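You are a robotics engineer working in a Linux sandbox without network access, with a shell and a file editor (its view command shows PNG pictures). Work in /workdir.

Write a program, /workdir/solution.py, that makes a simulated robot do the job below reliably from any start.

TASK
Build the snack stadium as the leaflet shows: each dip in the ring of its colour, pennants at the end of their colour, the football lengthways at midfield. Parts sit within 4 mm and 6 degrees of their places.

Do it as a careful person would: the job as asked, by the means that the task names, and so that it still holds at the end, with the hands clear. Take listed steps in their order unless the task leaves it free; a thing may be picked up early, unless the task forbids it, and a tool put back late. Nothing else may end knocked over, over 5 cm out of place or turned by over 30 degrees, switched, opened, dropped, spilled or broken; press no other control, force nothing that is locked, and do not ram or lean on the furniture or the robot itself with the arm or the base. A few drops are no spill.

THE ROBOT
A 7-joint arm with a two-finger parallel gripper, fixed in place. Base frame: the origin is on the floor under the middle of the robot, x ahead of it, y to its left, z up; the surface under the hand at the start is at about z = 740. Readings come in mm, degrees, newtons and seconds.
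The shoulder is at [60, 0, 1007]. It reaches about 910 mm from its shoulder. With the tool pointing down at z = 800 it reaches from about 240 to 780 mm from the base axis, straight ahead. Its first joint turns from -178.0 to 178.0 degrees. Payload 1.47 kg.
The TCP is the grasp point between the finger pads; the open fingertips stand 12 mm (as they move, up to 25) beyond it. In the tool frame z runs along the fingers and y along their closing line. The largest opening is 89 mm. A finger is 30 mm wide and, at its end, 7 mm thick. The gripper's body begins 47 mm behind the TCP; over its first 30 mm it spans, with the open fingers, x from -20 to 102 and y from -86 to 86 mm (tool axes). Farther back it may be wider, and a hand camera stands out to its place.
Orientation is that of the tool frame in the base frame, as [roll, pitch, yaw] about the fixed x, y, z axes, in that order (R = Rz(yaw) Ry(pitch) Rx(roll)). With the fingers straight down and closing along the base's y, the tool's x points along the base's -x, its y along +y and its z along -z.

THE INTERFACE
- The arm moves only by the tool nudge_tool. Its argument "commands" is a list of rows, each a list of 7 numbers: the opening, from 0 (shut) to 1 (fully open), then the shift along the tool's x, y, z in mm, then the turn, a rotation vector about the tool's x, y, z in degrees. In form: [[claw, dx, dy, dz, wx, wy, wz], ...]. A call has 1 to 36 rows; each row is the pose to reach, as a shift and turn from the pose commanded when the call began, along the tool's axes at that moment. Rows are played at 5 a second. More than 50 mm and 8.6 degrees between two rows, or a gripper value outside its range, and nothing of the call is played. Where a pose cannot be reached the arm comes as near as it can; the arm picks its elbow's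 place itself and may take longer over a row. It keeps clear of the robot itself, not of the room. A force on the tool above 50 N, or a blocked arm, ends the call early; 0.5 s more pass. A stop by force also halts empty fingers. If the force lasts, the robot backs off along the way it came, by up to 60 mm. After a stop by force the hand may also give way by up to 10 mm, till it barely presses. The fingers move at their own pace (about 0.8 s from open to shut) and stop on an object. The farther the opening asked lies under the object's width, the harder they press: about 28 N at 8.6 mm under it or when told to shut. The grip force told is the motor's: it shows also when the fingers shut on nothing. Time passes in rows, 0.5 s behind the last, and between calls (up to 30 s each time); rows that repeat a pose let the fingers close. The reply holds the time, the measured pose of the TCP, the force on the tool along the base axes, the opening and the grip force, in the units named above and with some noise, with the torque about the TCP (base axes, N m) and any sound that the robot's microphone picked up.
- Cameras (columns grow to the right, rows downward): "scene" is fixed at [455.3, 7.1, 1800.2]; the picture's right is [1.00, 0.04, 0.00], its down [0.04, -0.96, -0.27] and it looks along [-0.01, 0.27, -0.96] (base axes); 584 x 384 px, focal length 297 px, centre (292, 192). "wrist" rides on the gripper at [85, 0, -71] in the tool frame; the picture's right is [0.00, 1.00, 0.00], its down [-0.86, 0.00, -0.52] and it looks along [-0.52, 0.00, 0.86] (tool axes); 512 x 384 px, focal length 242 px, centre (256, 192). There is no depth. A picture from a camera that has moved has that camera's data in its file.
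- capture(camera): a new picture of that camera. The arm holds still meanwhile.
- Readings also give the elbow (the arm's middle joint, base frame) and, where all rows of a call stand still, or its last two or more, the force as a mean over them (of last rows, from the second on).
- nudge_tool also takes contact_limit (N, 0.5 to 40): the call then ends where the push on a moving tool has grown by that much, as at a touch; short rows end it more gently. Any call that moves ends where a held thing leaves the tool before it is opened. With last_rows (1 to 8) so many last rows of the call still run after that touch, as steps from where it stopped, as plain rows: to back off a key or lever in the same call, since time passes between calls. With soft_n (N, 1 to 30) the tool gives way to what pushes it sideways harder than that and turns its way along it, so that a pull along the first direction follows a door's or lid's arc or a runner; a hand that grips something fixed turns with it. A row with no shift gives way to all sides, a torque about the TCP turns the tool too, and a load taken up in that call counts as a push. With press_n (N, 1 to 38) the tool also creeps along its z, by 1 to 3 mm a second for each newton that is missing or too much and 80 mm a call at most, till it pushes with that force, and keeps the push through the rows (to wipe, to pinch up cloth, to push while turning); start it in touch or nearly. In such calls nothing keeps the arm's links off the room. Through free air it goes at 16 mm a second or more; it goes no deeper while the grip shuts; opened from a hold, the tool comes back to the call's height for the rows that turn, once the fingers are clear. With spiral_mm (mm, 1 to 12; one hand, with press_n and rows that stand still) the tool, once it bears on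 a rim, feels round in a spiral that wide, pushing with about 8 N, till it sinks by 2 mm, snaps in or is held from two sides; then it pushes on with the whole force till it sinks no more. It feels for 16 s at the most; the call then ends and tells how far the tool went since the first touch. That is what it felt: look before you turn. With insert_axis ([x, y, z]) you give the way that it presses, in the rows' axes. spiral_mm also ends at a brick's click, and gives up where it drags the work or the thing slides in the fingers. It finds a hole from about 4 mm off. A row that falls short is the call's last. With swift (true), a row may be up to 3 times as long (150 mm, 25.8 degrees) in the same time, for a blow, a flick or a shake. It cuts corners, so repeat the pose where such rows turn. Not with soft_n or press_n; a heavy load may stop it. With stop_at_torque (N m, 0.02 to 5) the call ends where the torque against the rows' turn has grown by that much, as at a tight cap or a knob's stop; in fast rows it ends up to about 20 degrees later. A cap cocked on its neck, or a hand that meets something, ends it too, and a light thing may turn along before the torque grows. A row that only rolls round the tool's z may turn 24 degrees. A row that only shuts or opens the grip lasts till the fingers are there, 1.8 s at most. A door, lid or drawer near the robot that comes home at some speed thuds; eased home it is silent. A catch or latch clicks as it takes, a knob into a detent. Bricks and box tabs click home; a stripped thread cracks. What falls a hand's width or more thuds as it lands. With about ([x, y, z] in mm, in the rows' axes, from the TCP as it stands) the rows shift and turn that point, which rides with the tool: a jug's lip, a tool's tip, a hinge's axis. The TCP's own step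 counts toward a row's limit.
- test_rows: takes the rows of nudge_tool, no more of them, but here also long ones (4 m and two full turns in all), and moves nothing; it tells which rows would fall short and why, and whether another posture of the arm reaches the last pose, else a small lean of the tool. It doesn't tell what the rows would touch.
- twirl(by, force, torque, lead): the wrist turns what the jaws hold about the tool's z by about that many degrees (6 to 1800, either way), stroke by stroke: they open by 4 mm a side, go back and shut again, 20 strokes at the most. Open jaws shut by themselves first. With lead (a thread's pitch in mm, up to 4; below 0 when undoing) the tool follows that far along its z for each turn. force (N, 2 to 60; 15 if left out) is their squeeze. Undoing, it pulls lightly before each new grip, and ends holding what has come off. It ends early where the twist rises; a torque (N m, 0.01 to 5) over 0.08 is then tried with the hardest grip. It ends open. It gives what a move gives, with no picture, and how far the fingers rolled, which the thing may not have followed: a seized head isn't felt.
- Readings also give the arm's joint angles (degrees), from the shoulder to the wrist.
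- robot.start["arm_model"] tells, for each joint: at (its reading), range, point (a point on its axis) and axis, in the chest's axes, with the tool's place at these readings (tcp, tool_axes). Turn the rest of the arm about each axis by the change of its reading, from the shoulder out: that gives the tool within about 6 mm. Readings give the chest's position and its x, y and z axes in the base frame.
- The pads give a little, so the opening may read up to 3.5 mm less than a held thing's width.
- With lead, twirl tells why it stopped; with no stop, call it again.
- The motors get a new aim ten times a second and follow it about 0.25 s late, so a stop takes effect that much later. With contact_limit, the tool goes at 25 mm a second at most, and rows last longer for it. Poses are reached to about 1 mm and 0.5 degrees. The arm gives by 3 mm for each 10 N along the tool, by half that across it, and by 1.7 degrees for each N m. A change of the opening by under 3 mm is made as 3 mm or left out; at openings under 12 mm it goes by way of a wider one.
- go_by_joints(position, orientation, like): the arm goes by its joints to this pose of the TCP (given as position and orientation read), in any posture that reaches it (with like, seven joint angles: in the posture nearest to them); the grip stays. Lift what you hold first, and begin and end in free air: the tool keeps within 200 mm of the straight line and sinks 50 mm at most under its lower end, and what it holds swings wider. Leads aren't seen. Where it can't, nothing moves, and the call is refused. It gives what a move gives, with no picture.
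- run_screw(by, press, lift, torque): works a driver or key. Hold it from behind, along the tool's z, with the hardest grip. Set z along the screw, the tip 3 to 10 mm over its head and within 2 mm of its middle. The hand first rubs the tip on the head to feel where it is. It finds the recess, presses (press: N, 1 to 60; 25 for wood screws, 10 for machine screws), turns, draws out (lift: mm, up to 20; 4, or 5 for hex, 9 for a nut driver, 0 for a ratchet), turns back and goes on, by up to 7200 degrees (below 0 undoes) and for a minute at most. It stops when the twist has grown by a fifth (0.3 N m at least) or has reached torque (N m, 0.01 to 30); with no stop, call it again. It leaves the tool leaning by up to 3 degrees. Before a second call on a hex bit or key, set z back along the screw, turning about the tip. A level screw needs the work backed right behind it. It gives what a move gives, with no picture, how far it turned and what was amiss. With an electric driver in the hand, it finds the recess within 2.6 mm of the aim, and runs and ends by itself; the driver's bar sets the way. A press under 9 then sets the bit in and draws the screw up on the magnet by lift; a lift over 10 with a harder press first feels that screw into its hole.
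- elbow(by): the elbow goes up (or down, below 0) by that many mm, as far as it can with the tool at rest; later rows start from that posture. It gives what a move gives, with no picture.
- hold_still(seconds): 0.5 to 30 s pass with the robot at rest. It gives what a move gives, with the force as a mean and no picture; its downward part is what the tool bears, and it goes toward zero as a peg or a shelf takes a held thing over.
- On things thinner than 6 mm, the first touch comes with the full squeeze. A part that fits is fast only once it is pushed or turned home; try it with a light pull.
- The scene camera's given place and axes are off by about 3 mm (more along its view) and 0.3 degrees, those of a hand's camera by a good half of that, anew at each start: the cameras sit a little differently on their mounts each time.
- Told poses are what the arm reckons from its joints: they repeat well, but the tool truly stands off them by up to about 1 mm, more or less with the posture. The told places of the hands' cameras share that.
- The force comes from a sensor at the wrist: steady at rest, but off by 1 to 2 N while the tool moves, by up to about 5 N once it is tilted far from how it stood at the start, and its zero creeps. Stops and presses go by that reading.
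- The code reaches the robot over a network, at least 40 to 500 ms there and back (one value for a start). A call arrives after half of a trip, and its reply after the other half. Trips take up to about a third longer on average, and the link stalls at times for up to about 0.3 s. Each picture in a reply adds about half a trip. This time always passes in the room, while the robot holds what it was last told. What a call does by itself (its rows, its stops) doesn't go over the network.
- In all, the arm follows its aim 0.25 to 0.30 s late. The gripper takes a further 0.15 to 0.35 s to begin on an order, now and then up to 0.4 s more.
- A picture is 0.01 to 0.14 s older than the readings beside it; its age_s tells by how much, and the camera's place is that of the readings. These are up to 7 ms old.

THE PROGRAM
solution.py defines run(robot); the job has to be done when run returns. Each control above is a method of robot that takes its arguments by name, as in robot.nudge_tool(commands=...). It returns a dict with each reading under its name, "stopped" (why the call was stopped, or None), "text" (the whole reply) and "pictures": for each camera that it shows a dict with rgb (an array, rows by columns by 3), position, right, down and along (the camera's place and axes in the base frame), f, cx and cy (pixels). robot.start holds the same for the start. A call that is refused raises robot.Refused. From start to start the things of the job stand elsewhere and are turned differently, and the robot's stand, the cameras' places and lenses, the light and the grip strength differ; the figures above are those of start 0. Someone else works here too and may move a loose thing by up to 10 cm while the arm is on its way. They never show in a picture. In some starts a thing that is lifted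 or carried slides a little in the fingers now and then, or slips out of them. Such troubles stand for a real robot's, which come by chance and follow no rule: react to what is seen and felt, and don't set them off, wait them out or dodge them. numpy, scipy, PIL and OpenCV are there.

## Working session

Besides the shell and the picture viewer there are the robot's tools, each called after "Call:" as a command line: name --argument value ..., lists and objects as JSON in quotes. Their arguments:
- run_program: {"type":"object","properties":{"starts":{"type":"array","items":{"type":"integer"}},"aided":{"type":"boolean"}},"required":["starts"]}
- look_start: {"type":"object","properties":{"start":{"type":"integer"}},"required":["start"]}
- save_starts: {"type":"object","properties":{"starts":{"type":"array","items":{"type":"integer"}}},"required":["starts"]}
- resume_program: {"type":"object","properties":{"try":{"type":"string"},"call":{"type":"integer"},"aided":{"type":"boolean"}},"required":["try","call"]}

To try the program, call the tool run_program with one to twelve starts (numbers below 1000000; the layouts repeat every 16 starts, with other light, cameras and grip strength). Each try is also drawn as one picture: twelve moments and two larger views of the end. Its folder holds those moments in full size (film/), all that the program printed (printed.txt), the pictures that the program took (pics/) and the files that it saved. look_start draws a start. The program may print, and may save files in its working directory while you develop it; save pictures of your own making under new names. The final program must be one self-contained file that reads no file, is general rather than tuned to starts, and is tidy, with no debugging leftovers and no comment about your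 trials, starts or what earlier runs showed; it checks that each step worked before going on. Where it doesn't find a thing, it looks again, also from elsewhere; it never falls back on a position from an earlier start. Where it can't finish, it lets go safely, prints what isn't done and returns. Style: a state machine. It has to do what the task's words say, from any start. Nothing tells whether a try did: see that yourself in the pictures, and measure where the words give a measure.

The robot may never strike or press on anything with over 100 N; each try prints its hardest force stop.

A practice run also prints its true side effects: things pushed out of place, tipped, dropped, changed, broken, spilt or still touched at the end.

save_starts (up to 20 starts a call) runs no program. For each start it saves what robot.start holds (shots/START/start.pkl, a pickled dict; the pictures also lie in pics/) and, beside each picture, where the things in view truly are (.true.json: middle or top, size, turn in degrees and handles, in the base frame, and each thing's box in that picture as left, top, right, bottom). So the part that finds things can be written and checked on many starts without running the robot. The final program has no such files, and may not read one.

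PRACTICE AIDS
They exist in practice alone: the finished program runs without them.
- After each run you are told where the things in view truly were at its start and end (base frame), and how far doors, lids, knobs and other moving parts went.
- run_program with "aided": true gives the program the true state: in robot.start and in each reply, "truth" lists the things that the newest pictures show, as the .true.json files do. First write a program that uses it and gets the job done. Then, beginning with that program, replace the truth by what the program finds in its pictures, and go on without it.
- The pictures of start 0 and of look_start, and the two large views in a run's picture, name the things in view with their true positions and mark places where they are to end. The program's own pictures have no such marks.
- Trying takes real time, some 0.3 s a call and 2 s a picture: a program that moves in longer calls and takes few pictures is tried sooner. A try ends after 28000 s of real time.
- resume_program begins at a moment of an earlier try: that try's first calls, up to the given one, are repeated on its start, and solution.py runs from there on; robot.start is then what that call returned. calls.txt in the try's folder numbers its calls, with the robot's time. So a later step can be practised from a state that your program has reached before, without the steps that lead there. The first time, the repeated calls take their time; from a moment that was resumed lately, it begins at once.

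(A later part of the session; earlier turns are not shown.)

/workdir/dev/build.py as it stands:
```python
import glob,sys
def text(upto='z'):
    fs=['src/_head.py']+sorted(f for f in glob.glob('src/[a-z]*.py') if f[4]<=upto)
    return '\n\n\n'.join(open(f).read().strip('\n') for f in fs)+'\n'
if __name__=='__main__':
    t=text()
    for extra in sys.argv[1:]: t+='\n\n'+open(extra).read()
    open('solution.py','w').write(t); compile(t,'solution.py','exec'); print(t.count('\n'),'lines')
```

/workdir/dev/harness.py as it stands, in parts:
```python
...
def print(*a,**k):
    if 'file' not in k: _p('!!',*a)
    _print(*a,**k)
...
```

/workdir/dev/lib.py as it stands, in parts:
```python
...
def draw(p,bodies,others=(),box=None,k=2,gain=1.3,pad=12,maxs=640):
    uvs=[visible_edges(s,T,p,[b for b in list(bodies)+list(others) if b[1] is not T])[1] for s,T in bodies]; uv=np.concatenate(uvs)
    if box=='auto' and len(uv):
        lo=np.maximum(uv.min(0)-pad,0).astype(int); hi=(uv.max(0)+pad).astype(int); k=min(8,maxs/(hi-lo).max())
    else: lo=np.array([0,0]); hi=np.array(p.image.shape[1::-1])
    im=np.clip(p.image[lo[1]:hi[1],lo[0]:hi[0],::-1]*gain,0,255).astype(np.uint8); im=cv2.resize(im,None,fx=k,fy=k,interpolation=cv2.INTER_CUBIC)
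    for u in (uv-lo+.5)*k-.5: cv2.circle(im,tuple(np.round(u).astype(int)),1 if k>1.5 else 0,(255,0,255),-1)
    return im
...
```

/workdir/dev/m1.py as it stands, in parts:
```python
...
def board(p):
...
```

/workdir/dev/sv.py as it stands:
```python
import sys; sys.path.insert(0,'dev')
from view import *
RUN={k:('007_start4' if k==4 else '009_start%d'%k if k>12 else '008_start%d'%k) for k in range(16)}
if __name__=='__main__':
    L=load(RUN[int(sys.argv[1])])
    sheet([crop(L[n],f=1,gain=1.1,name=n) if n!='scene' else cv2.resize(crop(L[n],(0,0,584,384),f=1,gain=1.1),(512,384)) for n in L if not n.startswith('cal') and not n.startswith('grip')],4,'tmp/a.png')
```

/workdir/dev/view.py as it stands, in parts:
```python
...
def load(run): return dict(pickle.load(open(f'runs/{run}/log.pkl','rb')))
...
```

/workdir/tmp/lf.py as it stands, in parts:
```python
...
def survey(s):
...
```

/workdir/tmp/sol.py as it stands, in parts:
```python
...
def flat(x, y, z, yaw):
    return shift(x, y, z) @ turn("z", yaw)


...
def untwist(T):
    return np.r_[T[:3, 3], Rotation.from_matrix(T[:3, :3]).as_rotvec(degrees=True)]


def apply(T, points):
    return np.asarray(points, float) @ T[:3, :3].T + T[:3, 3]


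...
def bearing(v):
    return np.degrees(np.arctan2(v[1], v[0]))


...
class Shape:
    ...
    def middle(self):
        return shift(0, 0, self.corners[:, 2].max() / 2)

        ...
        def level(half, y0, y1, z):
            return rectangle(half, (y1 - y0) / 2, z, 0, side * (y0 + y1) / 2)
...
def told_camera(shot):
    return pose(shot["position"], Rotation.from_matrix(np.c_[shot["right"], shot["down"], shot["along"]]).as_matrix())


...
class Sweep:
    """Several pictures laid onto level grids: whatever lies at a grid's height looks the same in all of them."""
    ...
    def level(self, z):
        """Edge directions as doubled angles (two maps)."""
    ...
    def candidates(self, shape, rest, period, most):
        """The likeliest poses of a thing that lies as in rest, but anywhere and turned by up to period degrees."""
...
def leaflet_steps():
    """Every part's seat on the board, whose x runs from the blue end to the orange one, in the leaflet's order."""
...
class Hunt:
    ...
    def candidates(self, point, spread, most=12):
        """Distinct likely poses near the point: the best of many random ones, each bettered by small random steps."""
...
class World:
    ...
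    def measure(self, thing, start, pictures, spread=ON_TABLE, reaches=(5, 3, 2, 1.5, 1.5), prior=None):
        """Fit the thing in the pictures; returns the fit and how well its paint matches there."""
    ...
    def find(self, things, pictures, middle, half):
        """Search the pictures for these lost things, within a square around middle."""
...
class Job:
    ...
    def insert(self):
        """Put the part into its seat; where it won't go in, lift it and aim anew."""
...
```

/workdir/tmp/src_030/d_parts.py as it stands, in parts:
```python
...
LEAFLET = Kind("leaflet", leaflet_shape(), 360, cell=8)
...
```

```bash
cd /workdir && sed -n 300,600p src/h_job.py; cat tmp/lf.py; cat dev/harness.py dev/resume.py tmp/drop1.py tmp/c1.py tmp/stop2.py
```

```text
        if found is None:
            thing.lose()
        else:
            thing.put(found)
        return State.CHOOSE

    def choose(self):
        """Take the next open seat of the leaflet's first unfinished step, and a part and grip for it."""
        world = self.world
        if any(thing.unsure for thing in world.things):
            return State.EXAMINE
        if any(thing.last_seen is not None for thing in world.lost()):
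            return State.SEARCH if self.searches < 20 else State.FINISH
        waiting = self.open_slots()
        if not waiting:
            return State.INSPECT
        slots = [slot for slot in waiting if slot.step == waiting[0].step and slot.attempts < MOST_ATTEMPTS]
        things = [thing for thing in world.things
                  if thing.at is not None and thing.slot is None and any(slot.kind is thing.kind for slot in slots)]
        for self.plan in self.options(things, slots):
            if self.feasible():
                return State.APPROACH
        return State.FINISH

    def approach(self):
        """Come down around the part in stages, and look at each whether all is still as it was."""
        arm, world, plan = self.arm, self.world, self.plan
        arm.claw, back = plan.pick.opening, shift(0, 0, -plan.pick.back)
        top = apply(plan.thing.at, plan.thing.shape.corners)[:, 2].max()
        low = top + 15 - apply(self.pick_pose() @ back, self.bulk())[:, 2].min()
        self.travel(self.pick_pose() @ back)
        for stage in [(low, back)] + [(0, back)] * bool(plan.pick.back) + [(0, np.eye(4)), None]:
            self.watch(arm.look(), plan.thing.at[:3, 3])
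            if any(thing.last_seen is not None for thing in world.lost()):
                return self.withdraw()
            if stage is not None:
                if crowding(world.terrain(plan.thing), raised(self.pick_pose(), 0.5), plan.grip, plan.pick.opening) == np.inf:
                    plan.slot.attempts += 0.25
                    return self.withdraw()
                self.lower(raised(self.pick_pose(), stage[0]) @ stage[1])
        distance, angle = gap(arm.at, self.pick_pose())
        if distance > 4 or angle > 5:
            plan.slot.attempts += 0.25
            return self.withdraw()
        return State.GRASP

    def withdraw(self):
        """Draw the open hand back out of a pick that it can't rise from."""
        depth = self.plan.pick.back + (inv(self.pick_pose()) @ self.arm.aim)[2, 3]
        if self.plan.pick.back and 1 < depth and gap(self.arm.aim, self.pick_pose())[0] < self.plan.pick.back:
            self.arm.settle(straight(self.arm.aim, self.arm.aim @ shift(0, 0, -depth), 12))
        return State.CHOOSE

    def grasp(self):
        arm, plan = self.arm, self.plan
        plan.slot.attempts += 0.5 if plan.grip.makeshift else 1
        self.source = plan.thing.at @ plan.pick.turned
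        self.held = inv(plan.grip.tool)
        offset = apply(inv(arm.at), apply(self.source, plan.grip.tool[:3, 3]))
        self.held = shift(offset[0], 0, offset[2]) @ self.held
        arm.set_jaws(max(0, plan.grip.width - plan.thing.kind.squeeze))
        self.check_grip()
        self.tries = 0
        offset = (inv(self.target()) @ self.source)[:3, 3]
        seated = plan.rest is None and norm(offset[:2]) < 3 and offset[2] < plan.thing.kind.entry - 3
        if seated and plan.thing.kind in (GOAL, TOWER, *WALLS):
            return State.INSERT
        if arm.play(straight(arm.aim, raised(arm.aim, 30), 10), touch=5):
            self.failed_picks.append(self.pick_pose())
            self.give_up_part()
            return State.SET_DOWN
        self.check_grip()
        return State.CARRY

    def carry(self):
        self.travel(self.place_pose())
        self.check_grip()
        return State.ALIGN if self.plan.rest is None else State.SET_DOWN

    def align(self):
        """Measure part and seat in one picture, first from high up and then from just over the seat."""
        arm, world, kind = self.arm, self.world, self.plan.thing.kind
        for height in (kind.entry + (22 if kind in WALLS else 12), None):
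            picture = arm.look()
            self.measure_held(picture)
            if world.confirm(world.board, [picture]) is False:
                return self.give_up_part()
            for thing in self.bearers():
                world.confirm(thing, [picture])
            if height is not None:
                self.lower(self.place_pose(height))
                self.check_grip()
        return State.INSERT

    def start_wall(self):
        """Feed the end under the camera into its slot, push it home there, and tip the other end into its own.

        An end that lands on its tower shows in the torque, and the wall's place in the hand is corrected by it.
        """
        arm, kind, seat = self.arm, self.plan.thing.kind, self.target()
        half = kind.shape.corners[:, 0].max()

        def tool(near, far, along, end=1, sway=0.0):
            pitch, yaw = np.degrees(np.array([far - near, end * sway]) / (2 * half))
            wall = seat @ shift(along, sway / 2, kind.entry + (near + far) / 2) @ turn("z", yaw) @ turn("y", pitch)
            return wall @ inv(self.held)

        stages = [((9, 23, -2), (-6, 8, -2), 1), ((-6, 8, 0.5), (-6, -6, 1.1), -1), ((-6, -6, 0.3), (-14, -14, 0.3), -1)]
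        arm.settle(straight(arm.aim, tool(*stages[0][0]), 5))
        free = np.r_[arm.force, arm.torque]
        sways = min(1 + 0.3 * self.tries, 2.2) * np.sin(np.arange(26) * np.pi / 3) * (np.arange(26) < 18)
        for start, goal, end in stages:
            way = [tool(*place, end, sway) for place, sway in zip(np.linspace(start, goal, len(sways)), sways)]
            jammed = arm.play(straight(arm.aim, way[0], 1) + way + way[-1:], touch=7)
            force, torque = (np.r_[arm.force, arm.torque] - free).reshape(2, 3) @ seat[:3, :3]
            if jammed:
                self.held = self.held @ shift(2, 0, 0)
                return False
            if abs(torque[1]) > 0.2 and force[2] > 1.3:
                end = -np.sign(torque[1])
                corner, pads = apply(inv(seat) @ arm.at @ self.held, (end * half, 0, 0)), apply(inv(self.held), PADS)
                pivot = np.degrees((corner[2] - kind.entry + 0.5) / (corner[0] - pads[0]))
                self.held = self.held @ about(pads, turn("y", pivot)) @ shift(2.5 * end, 0, 0)
                return False
        return True

    def height_over(self, seat):
        return (self.arm.at @ self.held - seat)[2, 3]

    def entered(self, seat, depth):
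        """Whether the held part is over the seat and lower than depth."""
        x, y, z = (inv(seat) @ self.arm.at @ self.held)[:3, 3]
        return z < depth and np.hypot(x, y) < 8

    def feel_in(self, seat, entry):
        """Set the part down lightly on spots ever farther round the aim, till it sinks in."""
        arm = self.arm
        heading = bearing(np.cross(UP, arm.aim[:3, 1]))
        for k in [0, *range(6 * self.tries - 5, 6 * self.tries + 1)]:
            spot = apply(turn("z", heading), apply(turn("z", 137.5 * k), (np.sqrt(k), 0, 0)) * (1.1, 0.75, 0))
            lifted = raised(arm.aim, max(0, entry + 6 - self.height_over(seat)))
            arm.settle(straight(arm.aim, lifted, 5) + straight(lifted, shift(*spot) @ raised(seat, entry + 6) @ inv(self.held), 5))
            arm.press(6, 2)
            self.check_grip()
            if self.height_over(seat) < entry - 4:
                return self.entered(seat, entry)
        return False

    def press_home(self, seat):
        for newtons in (8, 12, 18):
            self.arm.press(newtons, 1.5 + max(0, self.height_over(seat)) / 14)
            self.check_grip()
            if self.height_over(seat) < 3:
                break
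        self.arm.press(3, 1.6)

    def insert(self):
        """Put the part into its seat; where it won't go in, lift it and aim anew."""
        arm, kind, seat = self.arm, self.plan.thing.kind, self.target()
        self.tries += 1
        if kind.entry < 10:
            arm.play(straight(arm.aim, self.place_pose(-2), 6), kind.press)
            arm.rest()
            self.check_grip()
        elif self.entered(seat, kind.entry) or (self.start_wall() if kind in WALLS else self.feel_in(seat, kind.entry)):
            self.press_home(seat)
        if self.entered(seat, np.clip(kind.entry - 5, 2.5, 24)):
            return State.RELEASE
        if arm.play(straight(arm.aim, raised(arm.aim, kind.entry + 22 - self.height_over(seat)), 8), touch=5 + arm.force[2].clip(0)):
            return State.RELEASE
        return State.ALIGN if self.tries < 5 else self.give_up_part()

    def let_go(self, unsure=False):
        """Open the hand and draw it up clear of the part."""
        arm, thing, stance = self.arm, self.plan.thing, self.plan.place
        thing.put(arm.at @ self.held, unsure=unsure)
        self.held = None
        arm.set_jaws(stance.opening)
        top, clear = apply(thing.at, thing.shape.corners)[:, 2].max(), arm.aim @ shift(0, 0, -stance.back)
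        arm.settle(straight(arm.aim, clear, 10) + straight(clear, raised(clear, max(0, top + 30 - apply(clear, self.bulk())[:, 2].min())), 15))

    def release(self):
        self.let_go()
        return State.VERIFY

    def verify(self):
        """Look whether the part stands where it should, or else where it was let go."""
        world, thing, slot = self.world, self.plan.thing, self.plan.slot
        picture = self.arm.look()
        world.confirm(world.board, [picture])
        found, paint = world.measure(thing, self.target(), [picture], (2, 2, 0.5, 0.3, 0.3, 3))
        if found.support < 0.7:
            other = world.measure(thing, thing.at, [picture], (2, 2, 2, 0.3, 0.3, 3))
            found, paint = other if other[0].support > found.support + 0.15 else (found, paint)
        if found.support < 0.4 or paint < 0.25:
            thing.lose()
            return State.CHOOSE
        thing.put(found.at, world.board)
        distance, angle = self.misplacement(thing, slot)
        if distance < thing.kind.tolerance and angle < 4:
            thing.slot = slot
        return State.CHOOSE

    def set_down(self):
        """Lower the held part onto its resting place till it is borne."""
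        arm, rest = self.arm, self.target()
        for height in (35, 10):
            self.measure_held(arm.look())
            if self.height_over(rest) > height and arm.play(straight(arm.aim, self.place_pose(height), 12) + [self.place_pose(height)] * 3, 4):
                break
        else:
            arm.play(straight(arm.aim, self.place_pose(-5), 3), 2.5)
        if self.height_over(rest) > 5 and rest[2, 2] > 0.99:
            self.press_home(rest)
        self.let_go(unsure=True)
        return State.CHOOSE

    def recover(self):
        """Back away upward, and carry on with the part if it is still in the hand."""
        arm = self.arm
        arm.rest()
        if self.held is not None and not self.gripping():
            self.plan.thing.put(arm.at @ self.held)
            self.plan.thing.lose()
            self.held = None
            arm.set_jaws(self.plan.pick.opening)
        if self.held is None and self.plan is not None and self.plan.thing.seen is not None:
            self.withdraw()
        arm.settle(straight(arm.aim, self.above(arm.aim, self.terrain()), 15))
        if self.held is None:
            return State.CHOOSE
        self.tries += 1
        return State.CARRY if self.tries < 3 else self.give_up_part()

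    def inspect(self):
        """Look the finished stadium over from all sides; a part that is out of place is done again."""
        world = self.world
        self.inspections += 1
        pictures = self.look_around(apply(world.board.at, (0, 0, DECK)), 330, FROM_ABOVE)
        for picture in pictures:
            world.anchor(picture)
        for thing in world.things:
            if thing.slot:
                found, _ = world.measure(thing, thing.at, pictures, (2, 2, 1, 0.3, 0.3, 3))
                thing.put(found.at, world.board)
                distance, angle = self.misplacement(thing, thing.slot)
                if found.count > 40 and found.support < 0.25:
                    thing.lose()
                elif found.support > 0.45 and (distance > 1.4 * thing.kind.tolerance or angle > 5.5):
                    thing.slot = None
        return State.CHOOSE if self.open_slots() and self.inspections < 3 else State.FINISH

    def finish(self):
        """Put down what is still in the hand, and lift the hand clear."""
        arm = self.arm
        if self.held is not None:
            lowest = apply(arm.aim, self.bulk())[:, 2].min()
            arm.play(straight(arm.aim, raised(arm.aim, self.world.table - lowest), 6), 3)
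            self.let_go()
        arm.settle(straight(arm.aim, self.above(arm.aim, self.terrain())))
        return State.END

    def report(self):
        for slot in self.open_slots():
            print("Not done:", slot)
        if not self.open_slots():
            print("The snack stadium is built.")


def run(robot):
    Job(robot).work()
import sys; sys.path.insert(0,'dev'); sys.path.insert(0,'tmp')
from lib import *
import glob,os
def survey(s):
    for r in sorted(glob.glob('runs/*_start%d'%s))[::-1]:
        if not os.path.exists(r+'/log.pkl'): continue
        L=log(r[5:])
        if L and isinstance(L[0],dict) and L[0]['state']=='survey' and len(L)>16: return r[5:],[lpic(e) for e in L[:11]]
        if L and isinstance(L[0],tuple) and len(L)==17:
            P=[]
            for n,c in L:
                if n!='scene' and not n.startswith(('cal','grip')):
                    rgb=c['rgb'] if c['rgb'].ndim==3 else cv2.imdecode(c['rgb'],1); P.append(Picture(dict(c,rgb=rgb),told_camera(c),c['at'],c['opening']))
            return r[5:],P
if __name__=='__main__':
  ims=[]
  for s in range(16):
    name,P=survey(s); st=pickle.load(open('shots/%d/start.pkl'%s,'rb')); c=st['pictures']['scene']; im=c['rgb'][...,::-1].copy(); cam=told_camera(c)
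    W=World(leaflet_steps(),apply(cam,(0,0,(740-cam[2,3])/cam[2,2]))); W.find(W.things[:1],P,W.middle,600)
    sw=Sweep(P,W.middle,600,8); print(name,len(P),end=' ')
    for sc,T in sw.candidates(LEAFLET.shape,shift(0,0,740),360,6)[:4]:
        f,p=W.measure(W.things[1],W.level(T),P,(16,16,3,.6,.6,20),(10,4,3,2,1.5)); print('| %.3f s%.2f p%.2f n%d'%(sc,f.support,p,f.count),untwist(f.at)[[0,1,5]].round(),end=' ')
    print(); W.find(W.things[1:2],P,W.middle,600); T=W.things[1].at
    if T is not None:
        q=apply(inv(cam)@T,LEAFLET.shape.corners[:4]); uv=q[:,:2]/q[:,2:]*c['f']+(c['cx'],c['cy']); cv2.polylines(im,[uv.astype(np.int32)],True,(255,0,255),1)
    im=im[20:330,100:500].copy(); cv2.putText(im,name,(3,14),0,.5,(0,255,255),1); ims.append(im)
  cv2.imwrite('tmp/o.png',np.vstack([np.hstack(ims[i:i+4]) for i in range(0,len(ims),4)]))
# ---- development harness
import pickle as _pk, time as _tm, traceback as _tb
np.set_printoptions(precision=2, suppress=True, linewidth=200)
_LOG=[]; _ST={'state':'','job':None,'t':0}; _out=open('debug.txt','w')
def _p(*a): print('%6.1f'%_ST['t'],*a,file=_out,flush=True)
class _R:
    def __init__(s,r): s.r=r; s.start=r.start; s.Refused=r.Refused; s.n=0
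    def __getattr__(s,name):
        def call(**kw):
            a=getattr(s.r,name)(**kw); s.n+=1; _ST['t']=a.get('time',_ST['t']); j=_ST['job']
            if name=='capture':
                c=a['pictures'][kw['camera']]
                _LOG.append(dict(kind='pic',n=s.n,t=_ST['t'],state=_ST['state'],shot=dict(c,rgb=cv2.imencode('.png',c['rgb'])[1]),truth=a.get('truth'),pos=j.arm.at[:3,3],opening=j.arm.opening,mount=j.arm.mount,told=j.arm.told_mount,held=j.held,table=j.world.table,
                    cur=j.world.things.index(j.plan.thing) if j.plan else None,things=[(t.kind.name,t.at,t.slot is not None) for t in j.world.things]))
                _p('   pic',len(_LOG)-1,'call',s.n)
            elif name=='test_rows':
                if a.get('would fall short'): _p('   test:',a['text'][:200])
            elif name=='nudge_tool':
                extra=[l for l in a['text'].split('\n') if l.split(':')[0] not in('time','position','orientation','ft_force','ft_torque','opening','grasp_force','joint angles','elbow','chest position','chest axes','mean force',"joints allow a turn about the tool's z of")]
                if _ST['state'] in('insert','grasp','release','set_down') or extra:
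                    e=''
                    if j.held is not None and _ST['state'] in('insert','set_down'):
                        T=pose(a['position'],Rotation.from_euler('xyz',a['orientation'],degrees=True).as_matrix()); e=untwist(inv(j.target())@T@j.held)
                        e=str(e)+' F%s M%s'%(j.target()[:3,:3].T@a['ft_force'],j.target()[:3,:3].T@a['ft_torque'])
                    else: e='z%.1f F%s M%s'%(a['position'][2],a['ft_force'],a['ft_torque'])
                    _p('   c%d'%s.n,len(kw['commands']),''.join(k[:2]+str(round(v,1)) for k,v in kw.items() if k not in('commands','insert_axis')),e,'w%.1f g%.0f'%(a['opening'],a['grasp_force']),' | '.join(extra).replace('the force on the tool changed by as much as was asked; the commanded pose now lies on the row\'s line, as far along as the tool got','TOUCH')[:250])
            return a
        return call
import copy as _cp, os as _os
_SN={}
def _snap(j,name):
    W=j.world; pl=j.plan; ix=W.things.index
    if j.arm.robot.n not in _SN or name not in('finish',): _SN[j.arm.robot.n]=dict(state=name,aim=j.arm.aim,claw=j.arm.claw,mount=j.arm.mount,told=j.arm.told_mount,shoulder=j.arm.shoulder,ground=W.ground,middle=W.middle,
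      things=[(None if t.base is None else ix(t.base),t.local,t.last_seen,None if t.slot is None else j.slots.index(t.slot)) for t in W.things],
      plan=None if pl is None else (ix(pl.thing),j.slots.index(pl.slot),(pl.grip.tool,pl.grip.width,pl.grip.cost),vars(pl.pick),vars(pl.place),pl.grip.makeshift,pl.rest),unsure=[t.unsure for t in W.things],footprints=W.footprints,held=j.held,source=j.source,calibrated=j.calibrated,rack=[T for _,T in W.rack])
def _restore(robot,d):
    st=dict(robot.start); st.update(d['start']); robot=_R(robot); robot.start=dict(d['start'],**{k:v for k,v in robot.start.items() if k not in('pictures','arm_model')}); robot.n=d['n']
    j=Job(robot); W=j.world; j.arm.aim,j.arm.claw,j.arm.mount,j.arm.told_mount,j.arm.shoulder=d['aim'],d['claw'],d['mount'],d['told'],d['shoulder']; W.ground,W.middle=d['ground'],d['middle']
    for t,(b,l,s,k) in zip(W.things,d['things']): t.base,t.local,t.last_seen,t.slot=None if b is None else W.things[b],l,s,None if k is None else j.slots[k]
    if d['plan']: a,b,g,p,q,m,r=(*d['plan'],False,None)[:7]; j.plan=Plan(0,W.things[a],j.slots[b],Grip(*g,m),Stance(**p),Stance(**q),r)
    for t,u in zip(W.things,d.get('unsure',[])): t.unsure=u
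    W.footprints=d.get('footprints') or d['feet']
    W.rack=[(RACK_BAY,T) for T in d.get('rack',[])]; j.held,j.source,j.calibrated,j.surveys=d['held'],d['source'],d['calibrated'],1; _ST['job']=j
    return j
_STOP=lambda j,name: False
def _wrap(name):
    f=getattr(Job,name)
    def g(self):
        _snap(self,name)
        if _STOP(self,name): return State.END
        _ST['state']=name; _ST['job']=self; t0=_tm.process_time(); _p(name.upper(),'call',self.arm.robot.n); r=f(self); pl=self.plan
        if name=='choose' and r is State.APPROACH:
            _p('  ',pl.slot,'cost %.1f grip %.1f pick %.1f place %.1f open %d/%d'%(pl.cost,pl.grip.cost,pl.pick.cost,pl.place.cost,pl.pick.opening,pl.place.opening),'at',pl.grip.tool[:3,3],'w',round(pl.grip.width),'REST %s u%s'%(pl.rest[:3,3].round(),pl.rest[:3,2]) if pl.rest is not None else '','back',pl.pick.back,pl.place.back,'pick',self.arm.polar(self.pick_pose()).round(),'place',self.arm.polar(self.target()@pl.grip.tool).round(),'cpu %.1f'%(_tm.process_time()-t0))
        if name in('survey','search','locate'): _p('   lost',[t.kind.name for t in self.world.lost()],'cpu %.1f'%(_tm.process_time()-t0))
        if name=='calibrate': _p('   mount',untwist(self.arm.mount),'table',self.world.table)
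        if name=='verify' and pl.thing.at is not None: _p('   placed',pl.thing.kind.name,untwist(inv(self.world.board.at@pl.slot.seat@pl.place.turned)@pl.thing.at),'OK' if pl.thing.slot else 'BAD')
        if name=='inspect':
            for t in self.world.things:
                if t.slot: _p('   final',t.kind.name,np.round(self.misplacement(t,t.slot),1))
        return r
    setattr(Job,name,g)
for _s in State:
    if _s is not State.END: _wrap(_s.name.lower())
_measure=World.measure
def _m(self,thing,start,*a,**k):
    f,p=_measure(self,thing,start,*a,**k); j=_ST['job']
    if _ST['state'] not in('survey','locate') and (f.count>=25 and f.support<.45 or _ST['state'] in('verify','align','inspect','search') or j.plan and thing is j.plan.thing): _p('     fit',thing.kind.name,'s%.2f p%.2f n%d'%(f.support,p,f.count),untwist(inv(start)@f.at))
    return f,p
World.measure=_m
_mh=Job.measure_held
def _h(self,picture):
    k=self.plan.thing.kind; h=self.held; r=_mh(self,picture); f=fit(k.shape,picture.tool@h,[picture],(1,.6,1,.2,.5,k.wobble),frame=picture.tool,reaches=(3,2,1.5,1.5)); _p('     held s%.2f n%d'%(f.support,f.count),untwist(inv(picture.tool)@f.at@inv(h)),'SLID %s'%untwist(inv(h)@self.held) if max(gap(h,self.held))>.01 else ''); return r
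Job.measure_held=_h
_hunt=World.hunt
def _hu(self,thing,pictures,point,spread,guess=None):
    t0=_tm.process_time(); T=_hunt(self,thing,pictures,point,spread,guess)
    _p('     hunt',thing.kind.name,spread,'pics',len(pictures),None if T is None else '%s u%s marks %s'%((T@thing.shape.middle)[:3,3].round(1),T[:3,2],np.round([mark_match(thing.shape,T@w,pictures,self.bodies(thing)) for w in thing.kind.twins[:2]],2)),'cpu %.0f'%(_tm.process_time()-t0),[(np.round(q['centre'],1).tolist(),q.get('tilt')) for q in (_LOG[-1]['truth'] or []) if T is not None and norm(q['centre']-(T@thing.shape.middle)[:3,3])<25]); return T
World.hunt=_hu
_print=print
def print(*a,**k):
    if 'file' not in k: _p('!!',*a)
    _print(*a,**k)
def run(robot):
    try:
        if '_RESUME' in globals(): j=_restore(robot,_RESUME); _go(j,State[_RESUME['state'].upper()])
        else: Job(_R(robot)).work()
    except Exception: print(_tb.format_exc())
    finally: _pk.dump(_LOG,open('log.pkl','wb')); _pk.dump(_SN,open('snaps.pkl','wb'))
def _go(j,state): j.work(state)
"""usage: resume.py RUN CALL [extra.py]: builds solution.py that carries on from that snapshot"""
import sys,pickle,base64,zlib,re; sys.path.insert(0,'dev'); import build, numpy as np
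run,n=sys.argv[1],int(sys.argv[2]); d=pickle.load(open(f'runs/{run}/snaps.pkl','rb'))[n]
s=pickle.load(open('shots/0/start.pkl','rb'))
s={k:v for k,v in s.items() if k!='truth'}
for c in s['pictures'].values(): c['rgb']=np.zeros_like(c['rgb'])
from lib import feet
if not d.get('footprints'): d['feet']=feet(run)
d['start']=s; d['n']=n
t=build.text()+'\n\n'+open('dev/harness.py').read()+'\nimport base64,zlib\n_RESUME=_pk.loads(zlib.decompress(base64.b64decode(%r)))\n'%base64.b64encode(zlib.compress(pickle.dumps(d)))
for f in sys.argv[3:]: t+='\n'+open(f).read()
open('solution.py','w').write(t); compile(t,'solution.py','exec'); print('resume',d['state'],n)
# scripted drops: pictures for the any-pose search
_RNG=np.random.default_rng(_SEED); _DROPS=[]
def _carry(self):
    arm,W,plan=self.arm,self.world,self.plan; k=plan.thing.kind
    if k.name.split()[-1] not in _WHICH or sum(d==k.name.split()[-1] for d in _DROPS)>=_WHICH[k.name.split()[-1]]:
        self.travel(self.place_pose()); return State.ALIGN
    _DROPS.append(k.name.split()[-1])
    way=self.way_to(self.place_pose()); n=int(len(way)*_RNG.uniform(*_FRAC))+1
    if _RNG.random()<_TILT:
        g=raised(arm.aim,45)@turn('y',_RNG.choice([35,-30]))@turn('x',_RNG.uniform(-20,20)); arm.settle(straight(arm.aim,self.above(g,self.terrain()))); last=arm.at@self.held; arm.set_jaws(FULL_OPENING)
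    else:
        way=way[:min(n+5,36)]; rows=arm.rows(spaced(arm.aim,way))[:36]
        for r in rows[max(0,n-2):]: r[0]=min(1,(plan.grip.width+25)/89)
        arm.read(arm.robot.nudge_tool(commands=rows)); arm.aim=arm.at; arm.claw=rows[-1][0]*89; last=way[min(n,len(way)-1)]@self.held
    self.held=None; plan.thing.put(last); plan.thing.lose()
    arm.settle(straight(arm.aim,self.above(arm.aim,self.terrain())))
    _p('DROPPED',k.name,last[:3,3],'from pic',len(_LOG)); _ST['state']='drop'
    self.look_around(np.r_[last[:2,3],W.table],330)
    for e in _LOG:
        if e['state']=='drop' and 'last' not in e: e['last']=last; e['drop']=len(_DROPS); e['rack']=[T for _,T in W.rack]
    plan.thing.last_seen=None; self.slots.remove(plan.slot) if k is not TOWER and k is not LONG_WALL else None
    if k in(TOWER,LONG_WALL): plan.slot.attempts=0
    if all(sum(d==q for d in _DROPS)>=m for q,m in _WHICH.items()): return State.END
    return State.CHOOSE
Job.carry=_carry; _wrap('carry')
_sn=_snap
def _snap(j,name):
    try: _sn(j,name)
    except ValueError: pass
_SEED=3; _WHICH={'wall':4}; _FRAC=(.05,.6); _TILT=.0
_STOP=lambda j,name: _ST['t']>1700
```

```bash
cd /workdir && cat dev/lib.py | head -80; time python tmp/lf.py
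```

```text
import sys,pickle,time; sys.path.insert(0,'dev'); sys.path.insert(0,'tmp')
import build
open('tmp/sol.py','w').write(build.text())
from sol import *
from sv import RUN,load,sheet,crop
np.set_printoptions(precision=2,suppress=True,linewidth=170)
def pic(c,mount=np.eye(4),name=''):
    return Picture(c) if c['rgb'].shape[1]!=512 else Picture(c,mount,c['at'],c['opening'])
def draw(p,bodies,others=(),box=None,k=2,gain=1.3,pad=12,maxs=640):
    uvs=[visible_edges(s,T,p,[b for b in list(bodies)+list(others) if b[1] is not T])[1] for s,T in bodies]; uv=np.concatenate(uvs)
    if box=='auto' and len(uv):
        lo=np.maximum(uv.min(0)-pad,0).astype(int); hi=(uv.max(0)+pad).astype(int); k=min(8,maxs/(hi-lo).max())
    else: lo=np.array([0,0]); hi=np.array(p.image.shape[1::-1])
    im=np.clip(p.image[lo[1]:hi[1],lo[0]:hi[0],::-1]*gain,0,255).astype(np.uint8); im=cv2.resize(im,None,fx=k,fy=k,interpolation=cv2.INTER_CUBIC)
    for u in (uv-lo+.5)*k-.5: cv2.circle(im,tuple(np.round(u).astype(int)),1 if k>1.5 else 0,(255,0,255),-1)
    return im
def dims(make,par,free,views,reaches=(3,2,1.5,1.5,1.2),refit=None):
    """views: list of [pictures, T, others]; refit: spread for the pose of each view"""
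    par=dict(par)
    for reach in reaches:
        s=make(**par); S=[make(**dict(par,**{k:par[k]+1e-3})) for k in free]; H=np.eye(len(free))*.05; g=np.zeros(len(free)); res=[]
        for v in views:
            if len(v)==3: v.append(v[1])
            if refit is not None: v[1]=fit(s,v[1],v[0],refit,v[2],reaches=(reach,),prior=v[3]).at
            T=v[1]; JJ=[];RR=[];WW=[]
            for p in v[0]:
                pts,uv,n=visible_edges(s,T,p,v[2])
                if not len(pts): continue
                e=apply(inv(T),p.eye); P0=apply(T,s.outline(e)[0]); idx=norm(P0[None]-pts[:,None],axis=2).argmin(1)
                o,st=nearest_edges(p,uv,n,reach); cols=[]
                for q in S:
                    P1=apply(T,q.outline(e)[0]); j=idx if len(P1)==len(P0) else None
                    if j is None: raise Exception('count')
                    cols.append(((p.project(P1[j])-uv)*n).sum(1)*1e3)
                if refit is not None:
                    for i in range(6): cols.append(((p.project(apply(T@twist(np.eye(6)[i]*1e-3)@inv(T),pts))-uv)*n).sum(1)*1e3)
                JJ.append(np.array(cols).T); RR.append(o); WW.append(np.clip((st-2)/12,0,1)/(1+(o/(.4*reach))**2)**2); res+=list(o[st>8])
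            if not JJ: continue
            J,r,w=map(np.concatenate,(JJ,RR,WW)); h=J.T@(J*w[:,None]); b=J.T@(w*r); m=len(free)
            if refit is not None:
                K=inv(h[m:,m:]+np.diag(1/np.square(refit))); H+=h[:m,:m]-h[:m,m:]@K@h[m:,:m]; g+=b[:m]
            else: H+=h; g+=b
        d=np.linalg.solve(H,g)*1.3
        for k,x in zip(free,d): par[k]+=x
    print('med %.2f n %d'%(np.median(np.abs(res)),len(res)),' '.join('%s=%.2f(%.2f)'%(k,par[k],x) for k,x in zip(free,np.sqrt(np.diag(inv(H)))*.5)))
    return par
def log(run): return pickle.load(open(f'runs/{run}/log.pkl','rb'))
KINDS={k.name:k for k in [BOARD,LEAFLET,HOLDER,GOAL,FOOTBALL,TOWER,LONG_WALL,SHORT_WALL,SCOREBOARD,*DIPS.values(),*PENNANTS.values()]}
def lpic(e,mount=None):
    shot=dict(e['shot'],rgb=cv2.imdecode(e['shot']['rgb'],1)); tool=told_camera(shot)@inv(e['told'])
    if 'pos' in e: tool[:3,3]=e['pos']
    return Picture(shot,tool@e['told']@(e['mount'] if mount is None else mount),tool,e['opening'])
def lbodies(e): return [(KINDS[n].shape,T) for n,T,_ in e['things'] if T is not None]
class _FakeRobot:
    Refused=Exception
    def __init__(s): s.start=pickle.load(open('shots/0/start.pkl','rb'))
def snaps(run): return pickle.load(open(f'runs/{run}/snaps.pkl','rb'))
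def job(run,n):
    d=snaps(run)[n]; j=Job(_FakeRobot()); W=j.world
    j.arm.aim,j.arm.claw,j.arm.mount,j.arm.told_mount,j.arm.shoulder=d['aim'],d['claw'],d['mount'],d['told'],d['shoulder']; j.arm.at=j.arm.aim; W.ground,W.middle=d['ground'],d['middle']
    for t,(b,l,s,k) in zip(W.things,d['things']): t.base,t.local,t.last_seen,t.slot=None if b is None else W.things[b],l,s,None if k is None else j.slots[k]
    if d['plan']: a,b,g,p,q,m,r=(*d['plan'],False,None)[:7]; j.plan=Plan(0,W.things[a],j.slots[b],Grip(*g,m),Stance(**p),Stance(**q),r)
    W.footprints=d.get('footprints') or feet(run)
    W.rack=[(RACK_BAY,T) for T in d.get('rack',[])]; j.held,j.source=d['held'],d['source']; return j
def feet(run):
    S=snaps(run); d=next(S[n] for n in sorted(S) if S[n]['state']=='choose'); W=World(leaflet_steps(),d['middle'])
    if run[-6:]=='start8' and run[:3]!='026': return feet('026_start8')
    if run[-7:]=='start10' and run[:3]!='026': return feet('026_start10')
    return [apply(s,t.shape.corners[t.shape.corners[:,2]<3] if t.kind not in WALLS else [(0,0,0)]) for t,(b,l,s,k) in zip(W.things,d['things']) if s is not None]
015_start0 11 | 0.152 s0.75 p0.47 n466 [553. 595. -42.] | 0.090 s0.56 p0.34 n316 [ 597. -125.  135.] | 0.078 s0.27 p0.27 n461 [600. 701.  71.] | 0.072 s0.24 p0.19 n213 [951. 275.  43.] 
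015_start1 11 | 0.197 s0.90 p0.59 n455 [613. 556. -45.] | 0.147 s0.56 p0.51 n372 [615. -76. 135.] | 0.111 s0.58 p0.37 n358 [100. 438. 135.] | 0.105 s0.61 p0.39 n437 [461.  79. 135.] 
015_start2 11 | 0.176 s0.66 p0.58 n679 [575. 463. -43.] | 0.166 s0.60 p0.57 n317 [ 612. -213.  135.] | 0.161 s0.72 p0.58 n306 [ 573. -174.  135.] | 0.151 s0.33 p0.46 n696 [641. 406. -43.] 
015_start3 11 | 0.207 s0.75 p0.71 n562 [508. 584. -36.] | 0.136 s0.60 p0.45 n406 [ 44. 427. 135.] | 0.133 s0.64 p0.73 n207 [528. -60. 135.] | 0.123 s0.13 p0.42 n541 [739. 500.  41.] 
021_start4 11 | 0.234 s0.58 p0.59 n807 [ 700. -115.  -94.] | 0.152 s0.74 p0.64 n221 [ 233. -472.   90.] | 0.139 s0.35 p0.50 n210 [934. 318. -89.] | 0.128 s0.60 p0.32 n85 [1015. -143.   86.] 
026_start5 11 | 0.218 s0.82 p0.48 n650 [513. 560. -44.] | 0.106 s1.00 p0.24 n42 [722. 803. 136.] | 0.098 s1.00 p0.28 n43 [802. 723. 136.] | 0.088 s0.67 p0.19 n69 [661. 859. 136.] 
026_start6 11 | 0.255 s0.67 p0.66 n422 [635. 560. -51.] | 0.204 s0.54 p0.66 n386 [620. -80. 135.] | 0.111 s0.17 p0.47 n397 [874. 469.  38.] | 0.106 s0.49 p0.40 n370 [189. 349. 135.] 
024_start7 11 | 0.242 s0.85 p0.61 n534 [786. 127. -90.] | 0.090 s0.63 p0.30 n465 [333. 329.  90.] | 0.087 s0.22 p0.48 n541 [ 825.  360. -156.] | 0.077 s0.57 p0.47 n164 [ 332. -259.   90.] 
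026_start8 11 | 0.113 s0.56 p0.36 n690 [482. 540. -46.] | 0.109 s0.61 p0.44 n282 [ 606. -211.  135.] | 0.087 s0.73 p0.24 n104 [705. 773. 136.] | 0.087 s0.42 p0.14 n299 [867. 199.  45.] 
021_start9 11 | 0.194 s0.81 p0.38 n796 [688. -36. -94.] | 0.146 s0.52 p0.32 n745 [ 681. -128.  -94.] | 0.087 s0.90 p0.27 n87 [998. -46.  86.] | 0.083 s0.31 p0.18 n185 [ 829. -423.    0.] 
026_start10 11 | 0.195 s0.73 p0.50 n449 [509. 638. -43.] | 0.070 s0.27 p0.36 n483 [757. 577.  41.] | 0.070 s0.69 p0.41 n226 [544. -74. 135.] | 0.069 s0.24 p0.33 n506 [759. 534.  22.] 
024_start11 11 | 0.194 s0.94 p0.55 n487 [575. 564. -45.] | 0.134 s0.64 p0.52 n290 [ 586. -117.  135.] | 0.090 s0.23 p0.19 n245 [ -91.  472. -134.] | 0.089 s0.20 p0.14 n230 [ -54.  511. -134.] 
008_start12 11 | 0.072 s0.50 p0.26 n377 [526. -56. 135.] | 0.058 s0.25 p0.21 n302 [651. 517. 134.] | 0.055 s0.65 p0.13 n432 [104. 368. 135.] | 0.049 s0.68 p0.16 n417 [ 45. 426. 135.] 
009_start13 11 | 0.067 s0.65 p0.34 n292 [606. 478. -46.] | 0.050 s0.48 p0.20 n313 [ 636. -240.  135.] | 0.050 s0.44 p0.19 n378 [ 584. -187.  135.] | 0.047 s0.06 p0.16 n39 [ 396. -409.  -13.] 
009_start14 11 | 0.132 s0.68 p0.45 n341 [ 525. -124.  135.] | 0.110 s0.70 p0.43 n293 [449. 606. -41.] | 0.081 s0.47 p0.39 n299 [  0. 394. 135.] | 0.074 s0.38 p0.31 n241 [521. 669. 138.] 
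009_start15 11 | 0.190 s0.75 p0.67 n366 [711.  76. -93.] | 0.107 s0.23 p0.43 n397 [804.  54.  85.] | 0.096 s0.54 p0.32 n342 [234. 333.  90.] | 0.083 s0.08 p0.36 n41 [  -9.  525. -120.] 
real	1m43.141s
user	1m42.805s
sys	0m0.344s
```

View /workdir/tmp/o.png

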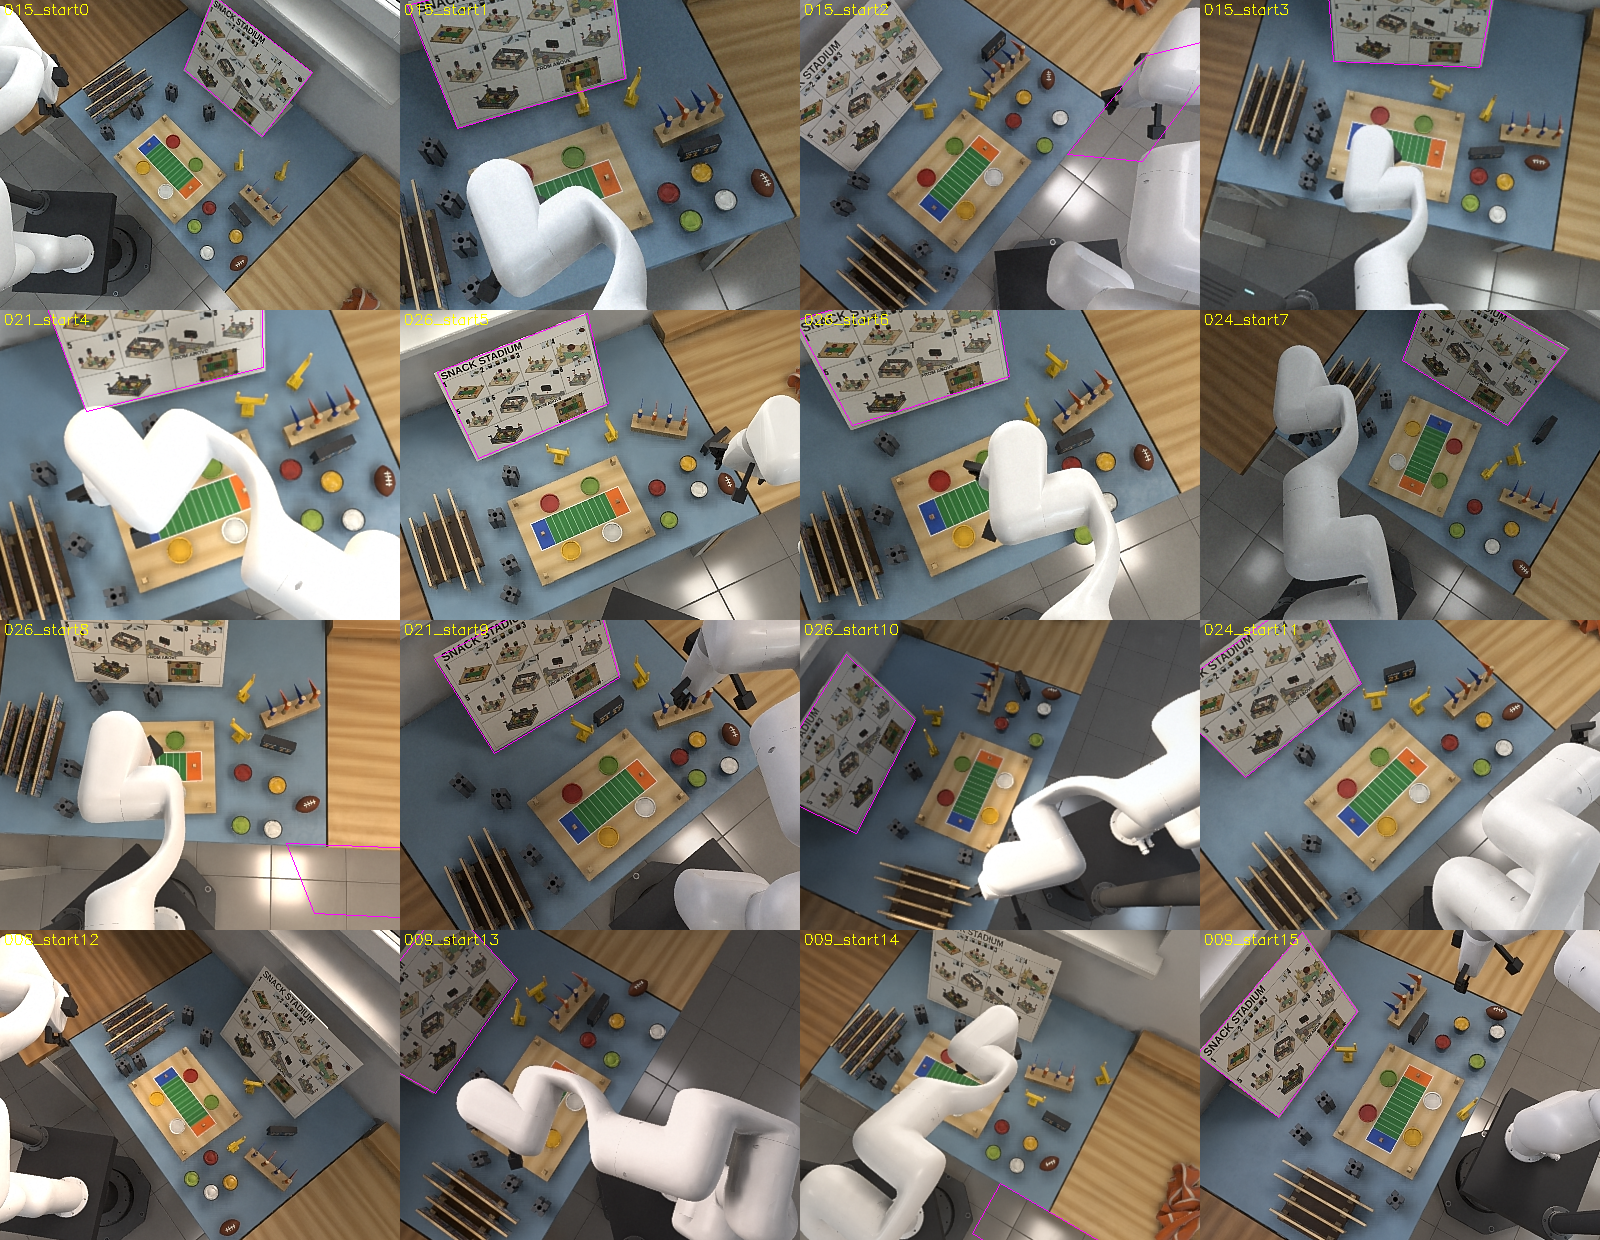

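```bash
cd /workdir && cat > tmp/lf2.py <<'E'
import sys; sys.path.insert(0,'dev'); sys.path.insert(0,'tmp')
from lf import *
for s in map(int,sys.argv[1:]):
    name,P=survey(s); st=pickle.load(open('shots/%d/start.pkl'%s,'rb')); c=st['pictures']['scene']; cam=told_camera(c)
    W=World(leaflet_steps(),apply(cam,(0,0,(740-cam[2,3])/cam[2,2]))); W.find(W.things[:1],P,W.middle,600)
    sw=Sweep(P,W.middle,600,8); print(name,W.middle.round(),untwist(W.board.at)[[0,1,5]].round(),end=' ')
    for sc,T in sw.candidates(LEAFLET.shape,flat(0,0,740,bearing(W.middle)-140),100,6)[:3]:
        f,p=W.measure(W.things[1],W.level(T),P,(16,16,3,.6,.6,20),(10,4,3,2,1.5)); print('| %.3f s%.2f p%.2f n%d'%(sc,f.support,p,f.count),untwist(f.at)[[0,1,5]].round(),end=' ')
    print()
    if len(sys.argv)==2: cv2.imwrite('tmp/o.png',np.vstack([np.hstack([draw(p,[(LEAFLET.shape,f.at)],k=1) for p in P[i:i+3]]) for i in (2,5,8)]))
E
python tmp/lf2.py 0 1 2 3 4 5 6 7 > tmp/a.txt & python tmp/lf2.py 8 9 10 11 12 13 14 15 > tmp/b.txt; wait; cat tmp/a.txt tmp/b.txt; python tmp/lf2.py 12
```

```text
015_start0 [444. 303. 740.] [366. 325. -45.] | 0.149 s0.75 p0.47 n466 [553. 595. -42.] | 0.054 s0.15 p0.16 n473 [442. 427. -46.] | 0.053 s0.15 p0.16 n482 [409. 464. -48.] 
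015_start1 [504. 374. 740.] [418. 416. -43.] | 0.190 s0.90 p0.59 n455 [613. 556. -45.] | 0.095 s0.18 p0.36 n405 [531. 492. -43.] | 0.079 s0.17 p0.26 n383 [452. 565. -43.] 
015_start2 [394. 201. 740.] [377. 294. -45.] | 0.182 s0.66 p0.58 n679 [575. 463. -43.] | 0.074 s0.11 p0.36 n32 [ 451. -398.  -22.] | 0.072 s0.27 p0.33 n247 [ 454. -291.  -47.] 
015_start3 [299. 342. 740.] [345. 399. -45.] | 0.202 s0.67 p0.72 n590 [512. 584. -36.] | 0.093 s0.17 p0.49 n553 [346. 740. -92.] | 0.077 s0.15 p0.39 n632 [363. 630. -78.] 
021_start4 [483. -80. 740.] [430. -67. -89.] | 0.240 s0.58 p0.59 n807 [ 700. -115.  -94.] | 0.184 s0.35 p0.52 n789 [709. -52. -92.] | 0.139 s0.31 p0.50 n212 [935. 317. -89.] 
026_start5 [412. 373. 740.] [309. 363. -45.] | 0.233 s0.47 p0.49 n628 [510. 568. -43.] | 0.079 s0.24 p0.40 n525 [377. 782. -97.] | 0.050 s0.20 p0.19 n469 [370. 486. -45.] 
026_start6 [492. 341. 740.] [447. 365. -45.] | 0.254 s0.74 p0.55 n416 [632. 559. -50.] | 0.079 s0.32 p0.40 n257 [ 477. -234.  -45.] | 0.052 s0.19 p0.32 n540 [569. 433. -44.] 
024_start7 [410. 127. 740.] [ 549.   90. -170.] | 0.248 s0.85 p0.61 n534 [786. 127. -90.] | 0.076 s0.12 p0.37 n49 [  27.  550. -118.] | 0.052 s0.21 p0.23 n363 [201. 128. -92.] 
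026_start8 [364. 210. 740.] [335. 338. -41.] | 0.113 s0.57 p0.36 n696 [489. 533. -46.] | 0.078 s0.24 p0.30 n708 [616. 447. -41.] | 0.068 s0.27 p0.33 n227 [ 454. -276.  -48.] 
021_start9 [450.  33. 740.] [402.  20. -90.] | 0.180 s0.81 p0.38 n796 [688. -36. -94.] | 0.137 s0.29 p0.36 n744 [ 686. -121.  -96.] | 0.070 s0.31 p0.39 n232 [925. 425. -89.] 
026_start10 [324. 349. 740.] [342. 401. -45.] | 0.197 s0.73 p0.50 n449 [509. 638. -43.] | 0.043 s0.35 p0.20 n327 [584. 740. -48.] | 0.036 s0.20 p0.17 n167 [196.  38. -85.] 
024_start11 [405. 313. 740.] [405. 335. -41.] | 0.190 s0.94 p0.55 n487 [575. 564. -45.] | 0.054 s0.12 p0.20 n280 [ 542. -217.  -42.] | 0.043 s0.17 p0.32 n213 [ -3. 232.  -6.] 
008_start12 [410. 372. 740.] [385. 377. -46.] | 0.059 s0.76 p0.45 n260 [633. 517. -45.] | 0.044 s0.32 p0.15 n303 [ 20. 217.  -1.] | 0.041 s0.22 p0.13 n277 [ 468. -144.  -42.] 
009_start13 [332. 191. 740.] [351. 330. -45.] | 0.069 s0.65 p0.34 n292 [606. 478. -46.] | 0.041 s0.05 p0.16 n42 [ 405. -408.  -14.] | 0.030 s0.09 p0.13 n279 [468. 395. -45.] 
009_start14 [420. 291. 740.] [309. 389. -44.] | 0.110 s0.71 p0.43 n293 [449. 606. -41.] | 0.073 s0.40 p0.22 n277 [ 450. -188.  -45.] | 0.060 s0.29 p0.17 n288 [384. 498. -44.] 
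009_start15 [454.  85. 740.] [427.  88. -90.] | 0.197 s0.79 p0.62 n363 [711.  75. -93.] | 0.084 s0.09 p0.38 n38 [ -18.  509. -120.] | 0.058 s0.29 p0.34 n172 [ 150. -314.  -91.] 
008_start12 [410. 372. 740.] [385. 377. -46.] | 0.059 s0.76 p0.45 n260 [633. 517. -45.] | 0.044 s0.32 p0.15 n303 [ 20. 217.  -1.] | 0.041 s0.22 p0.13 n277 [ 468. -144.  -42.] 
```

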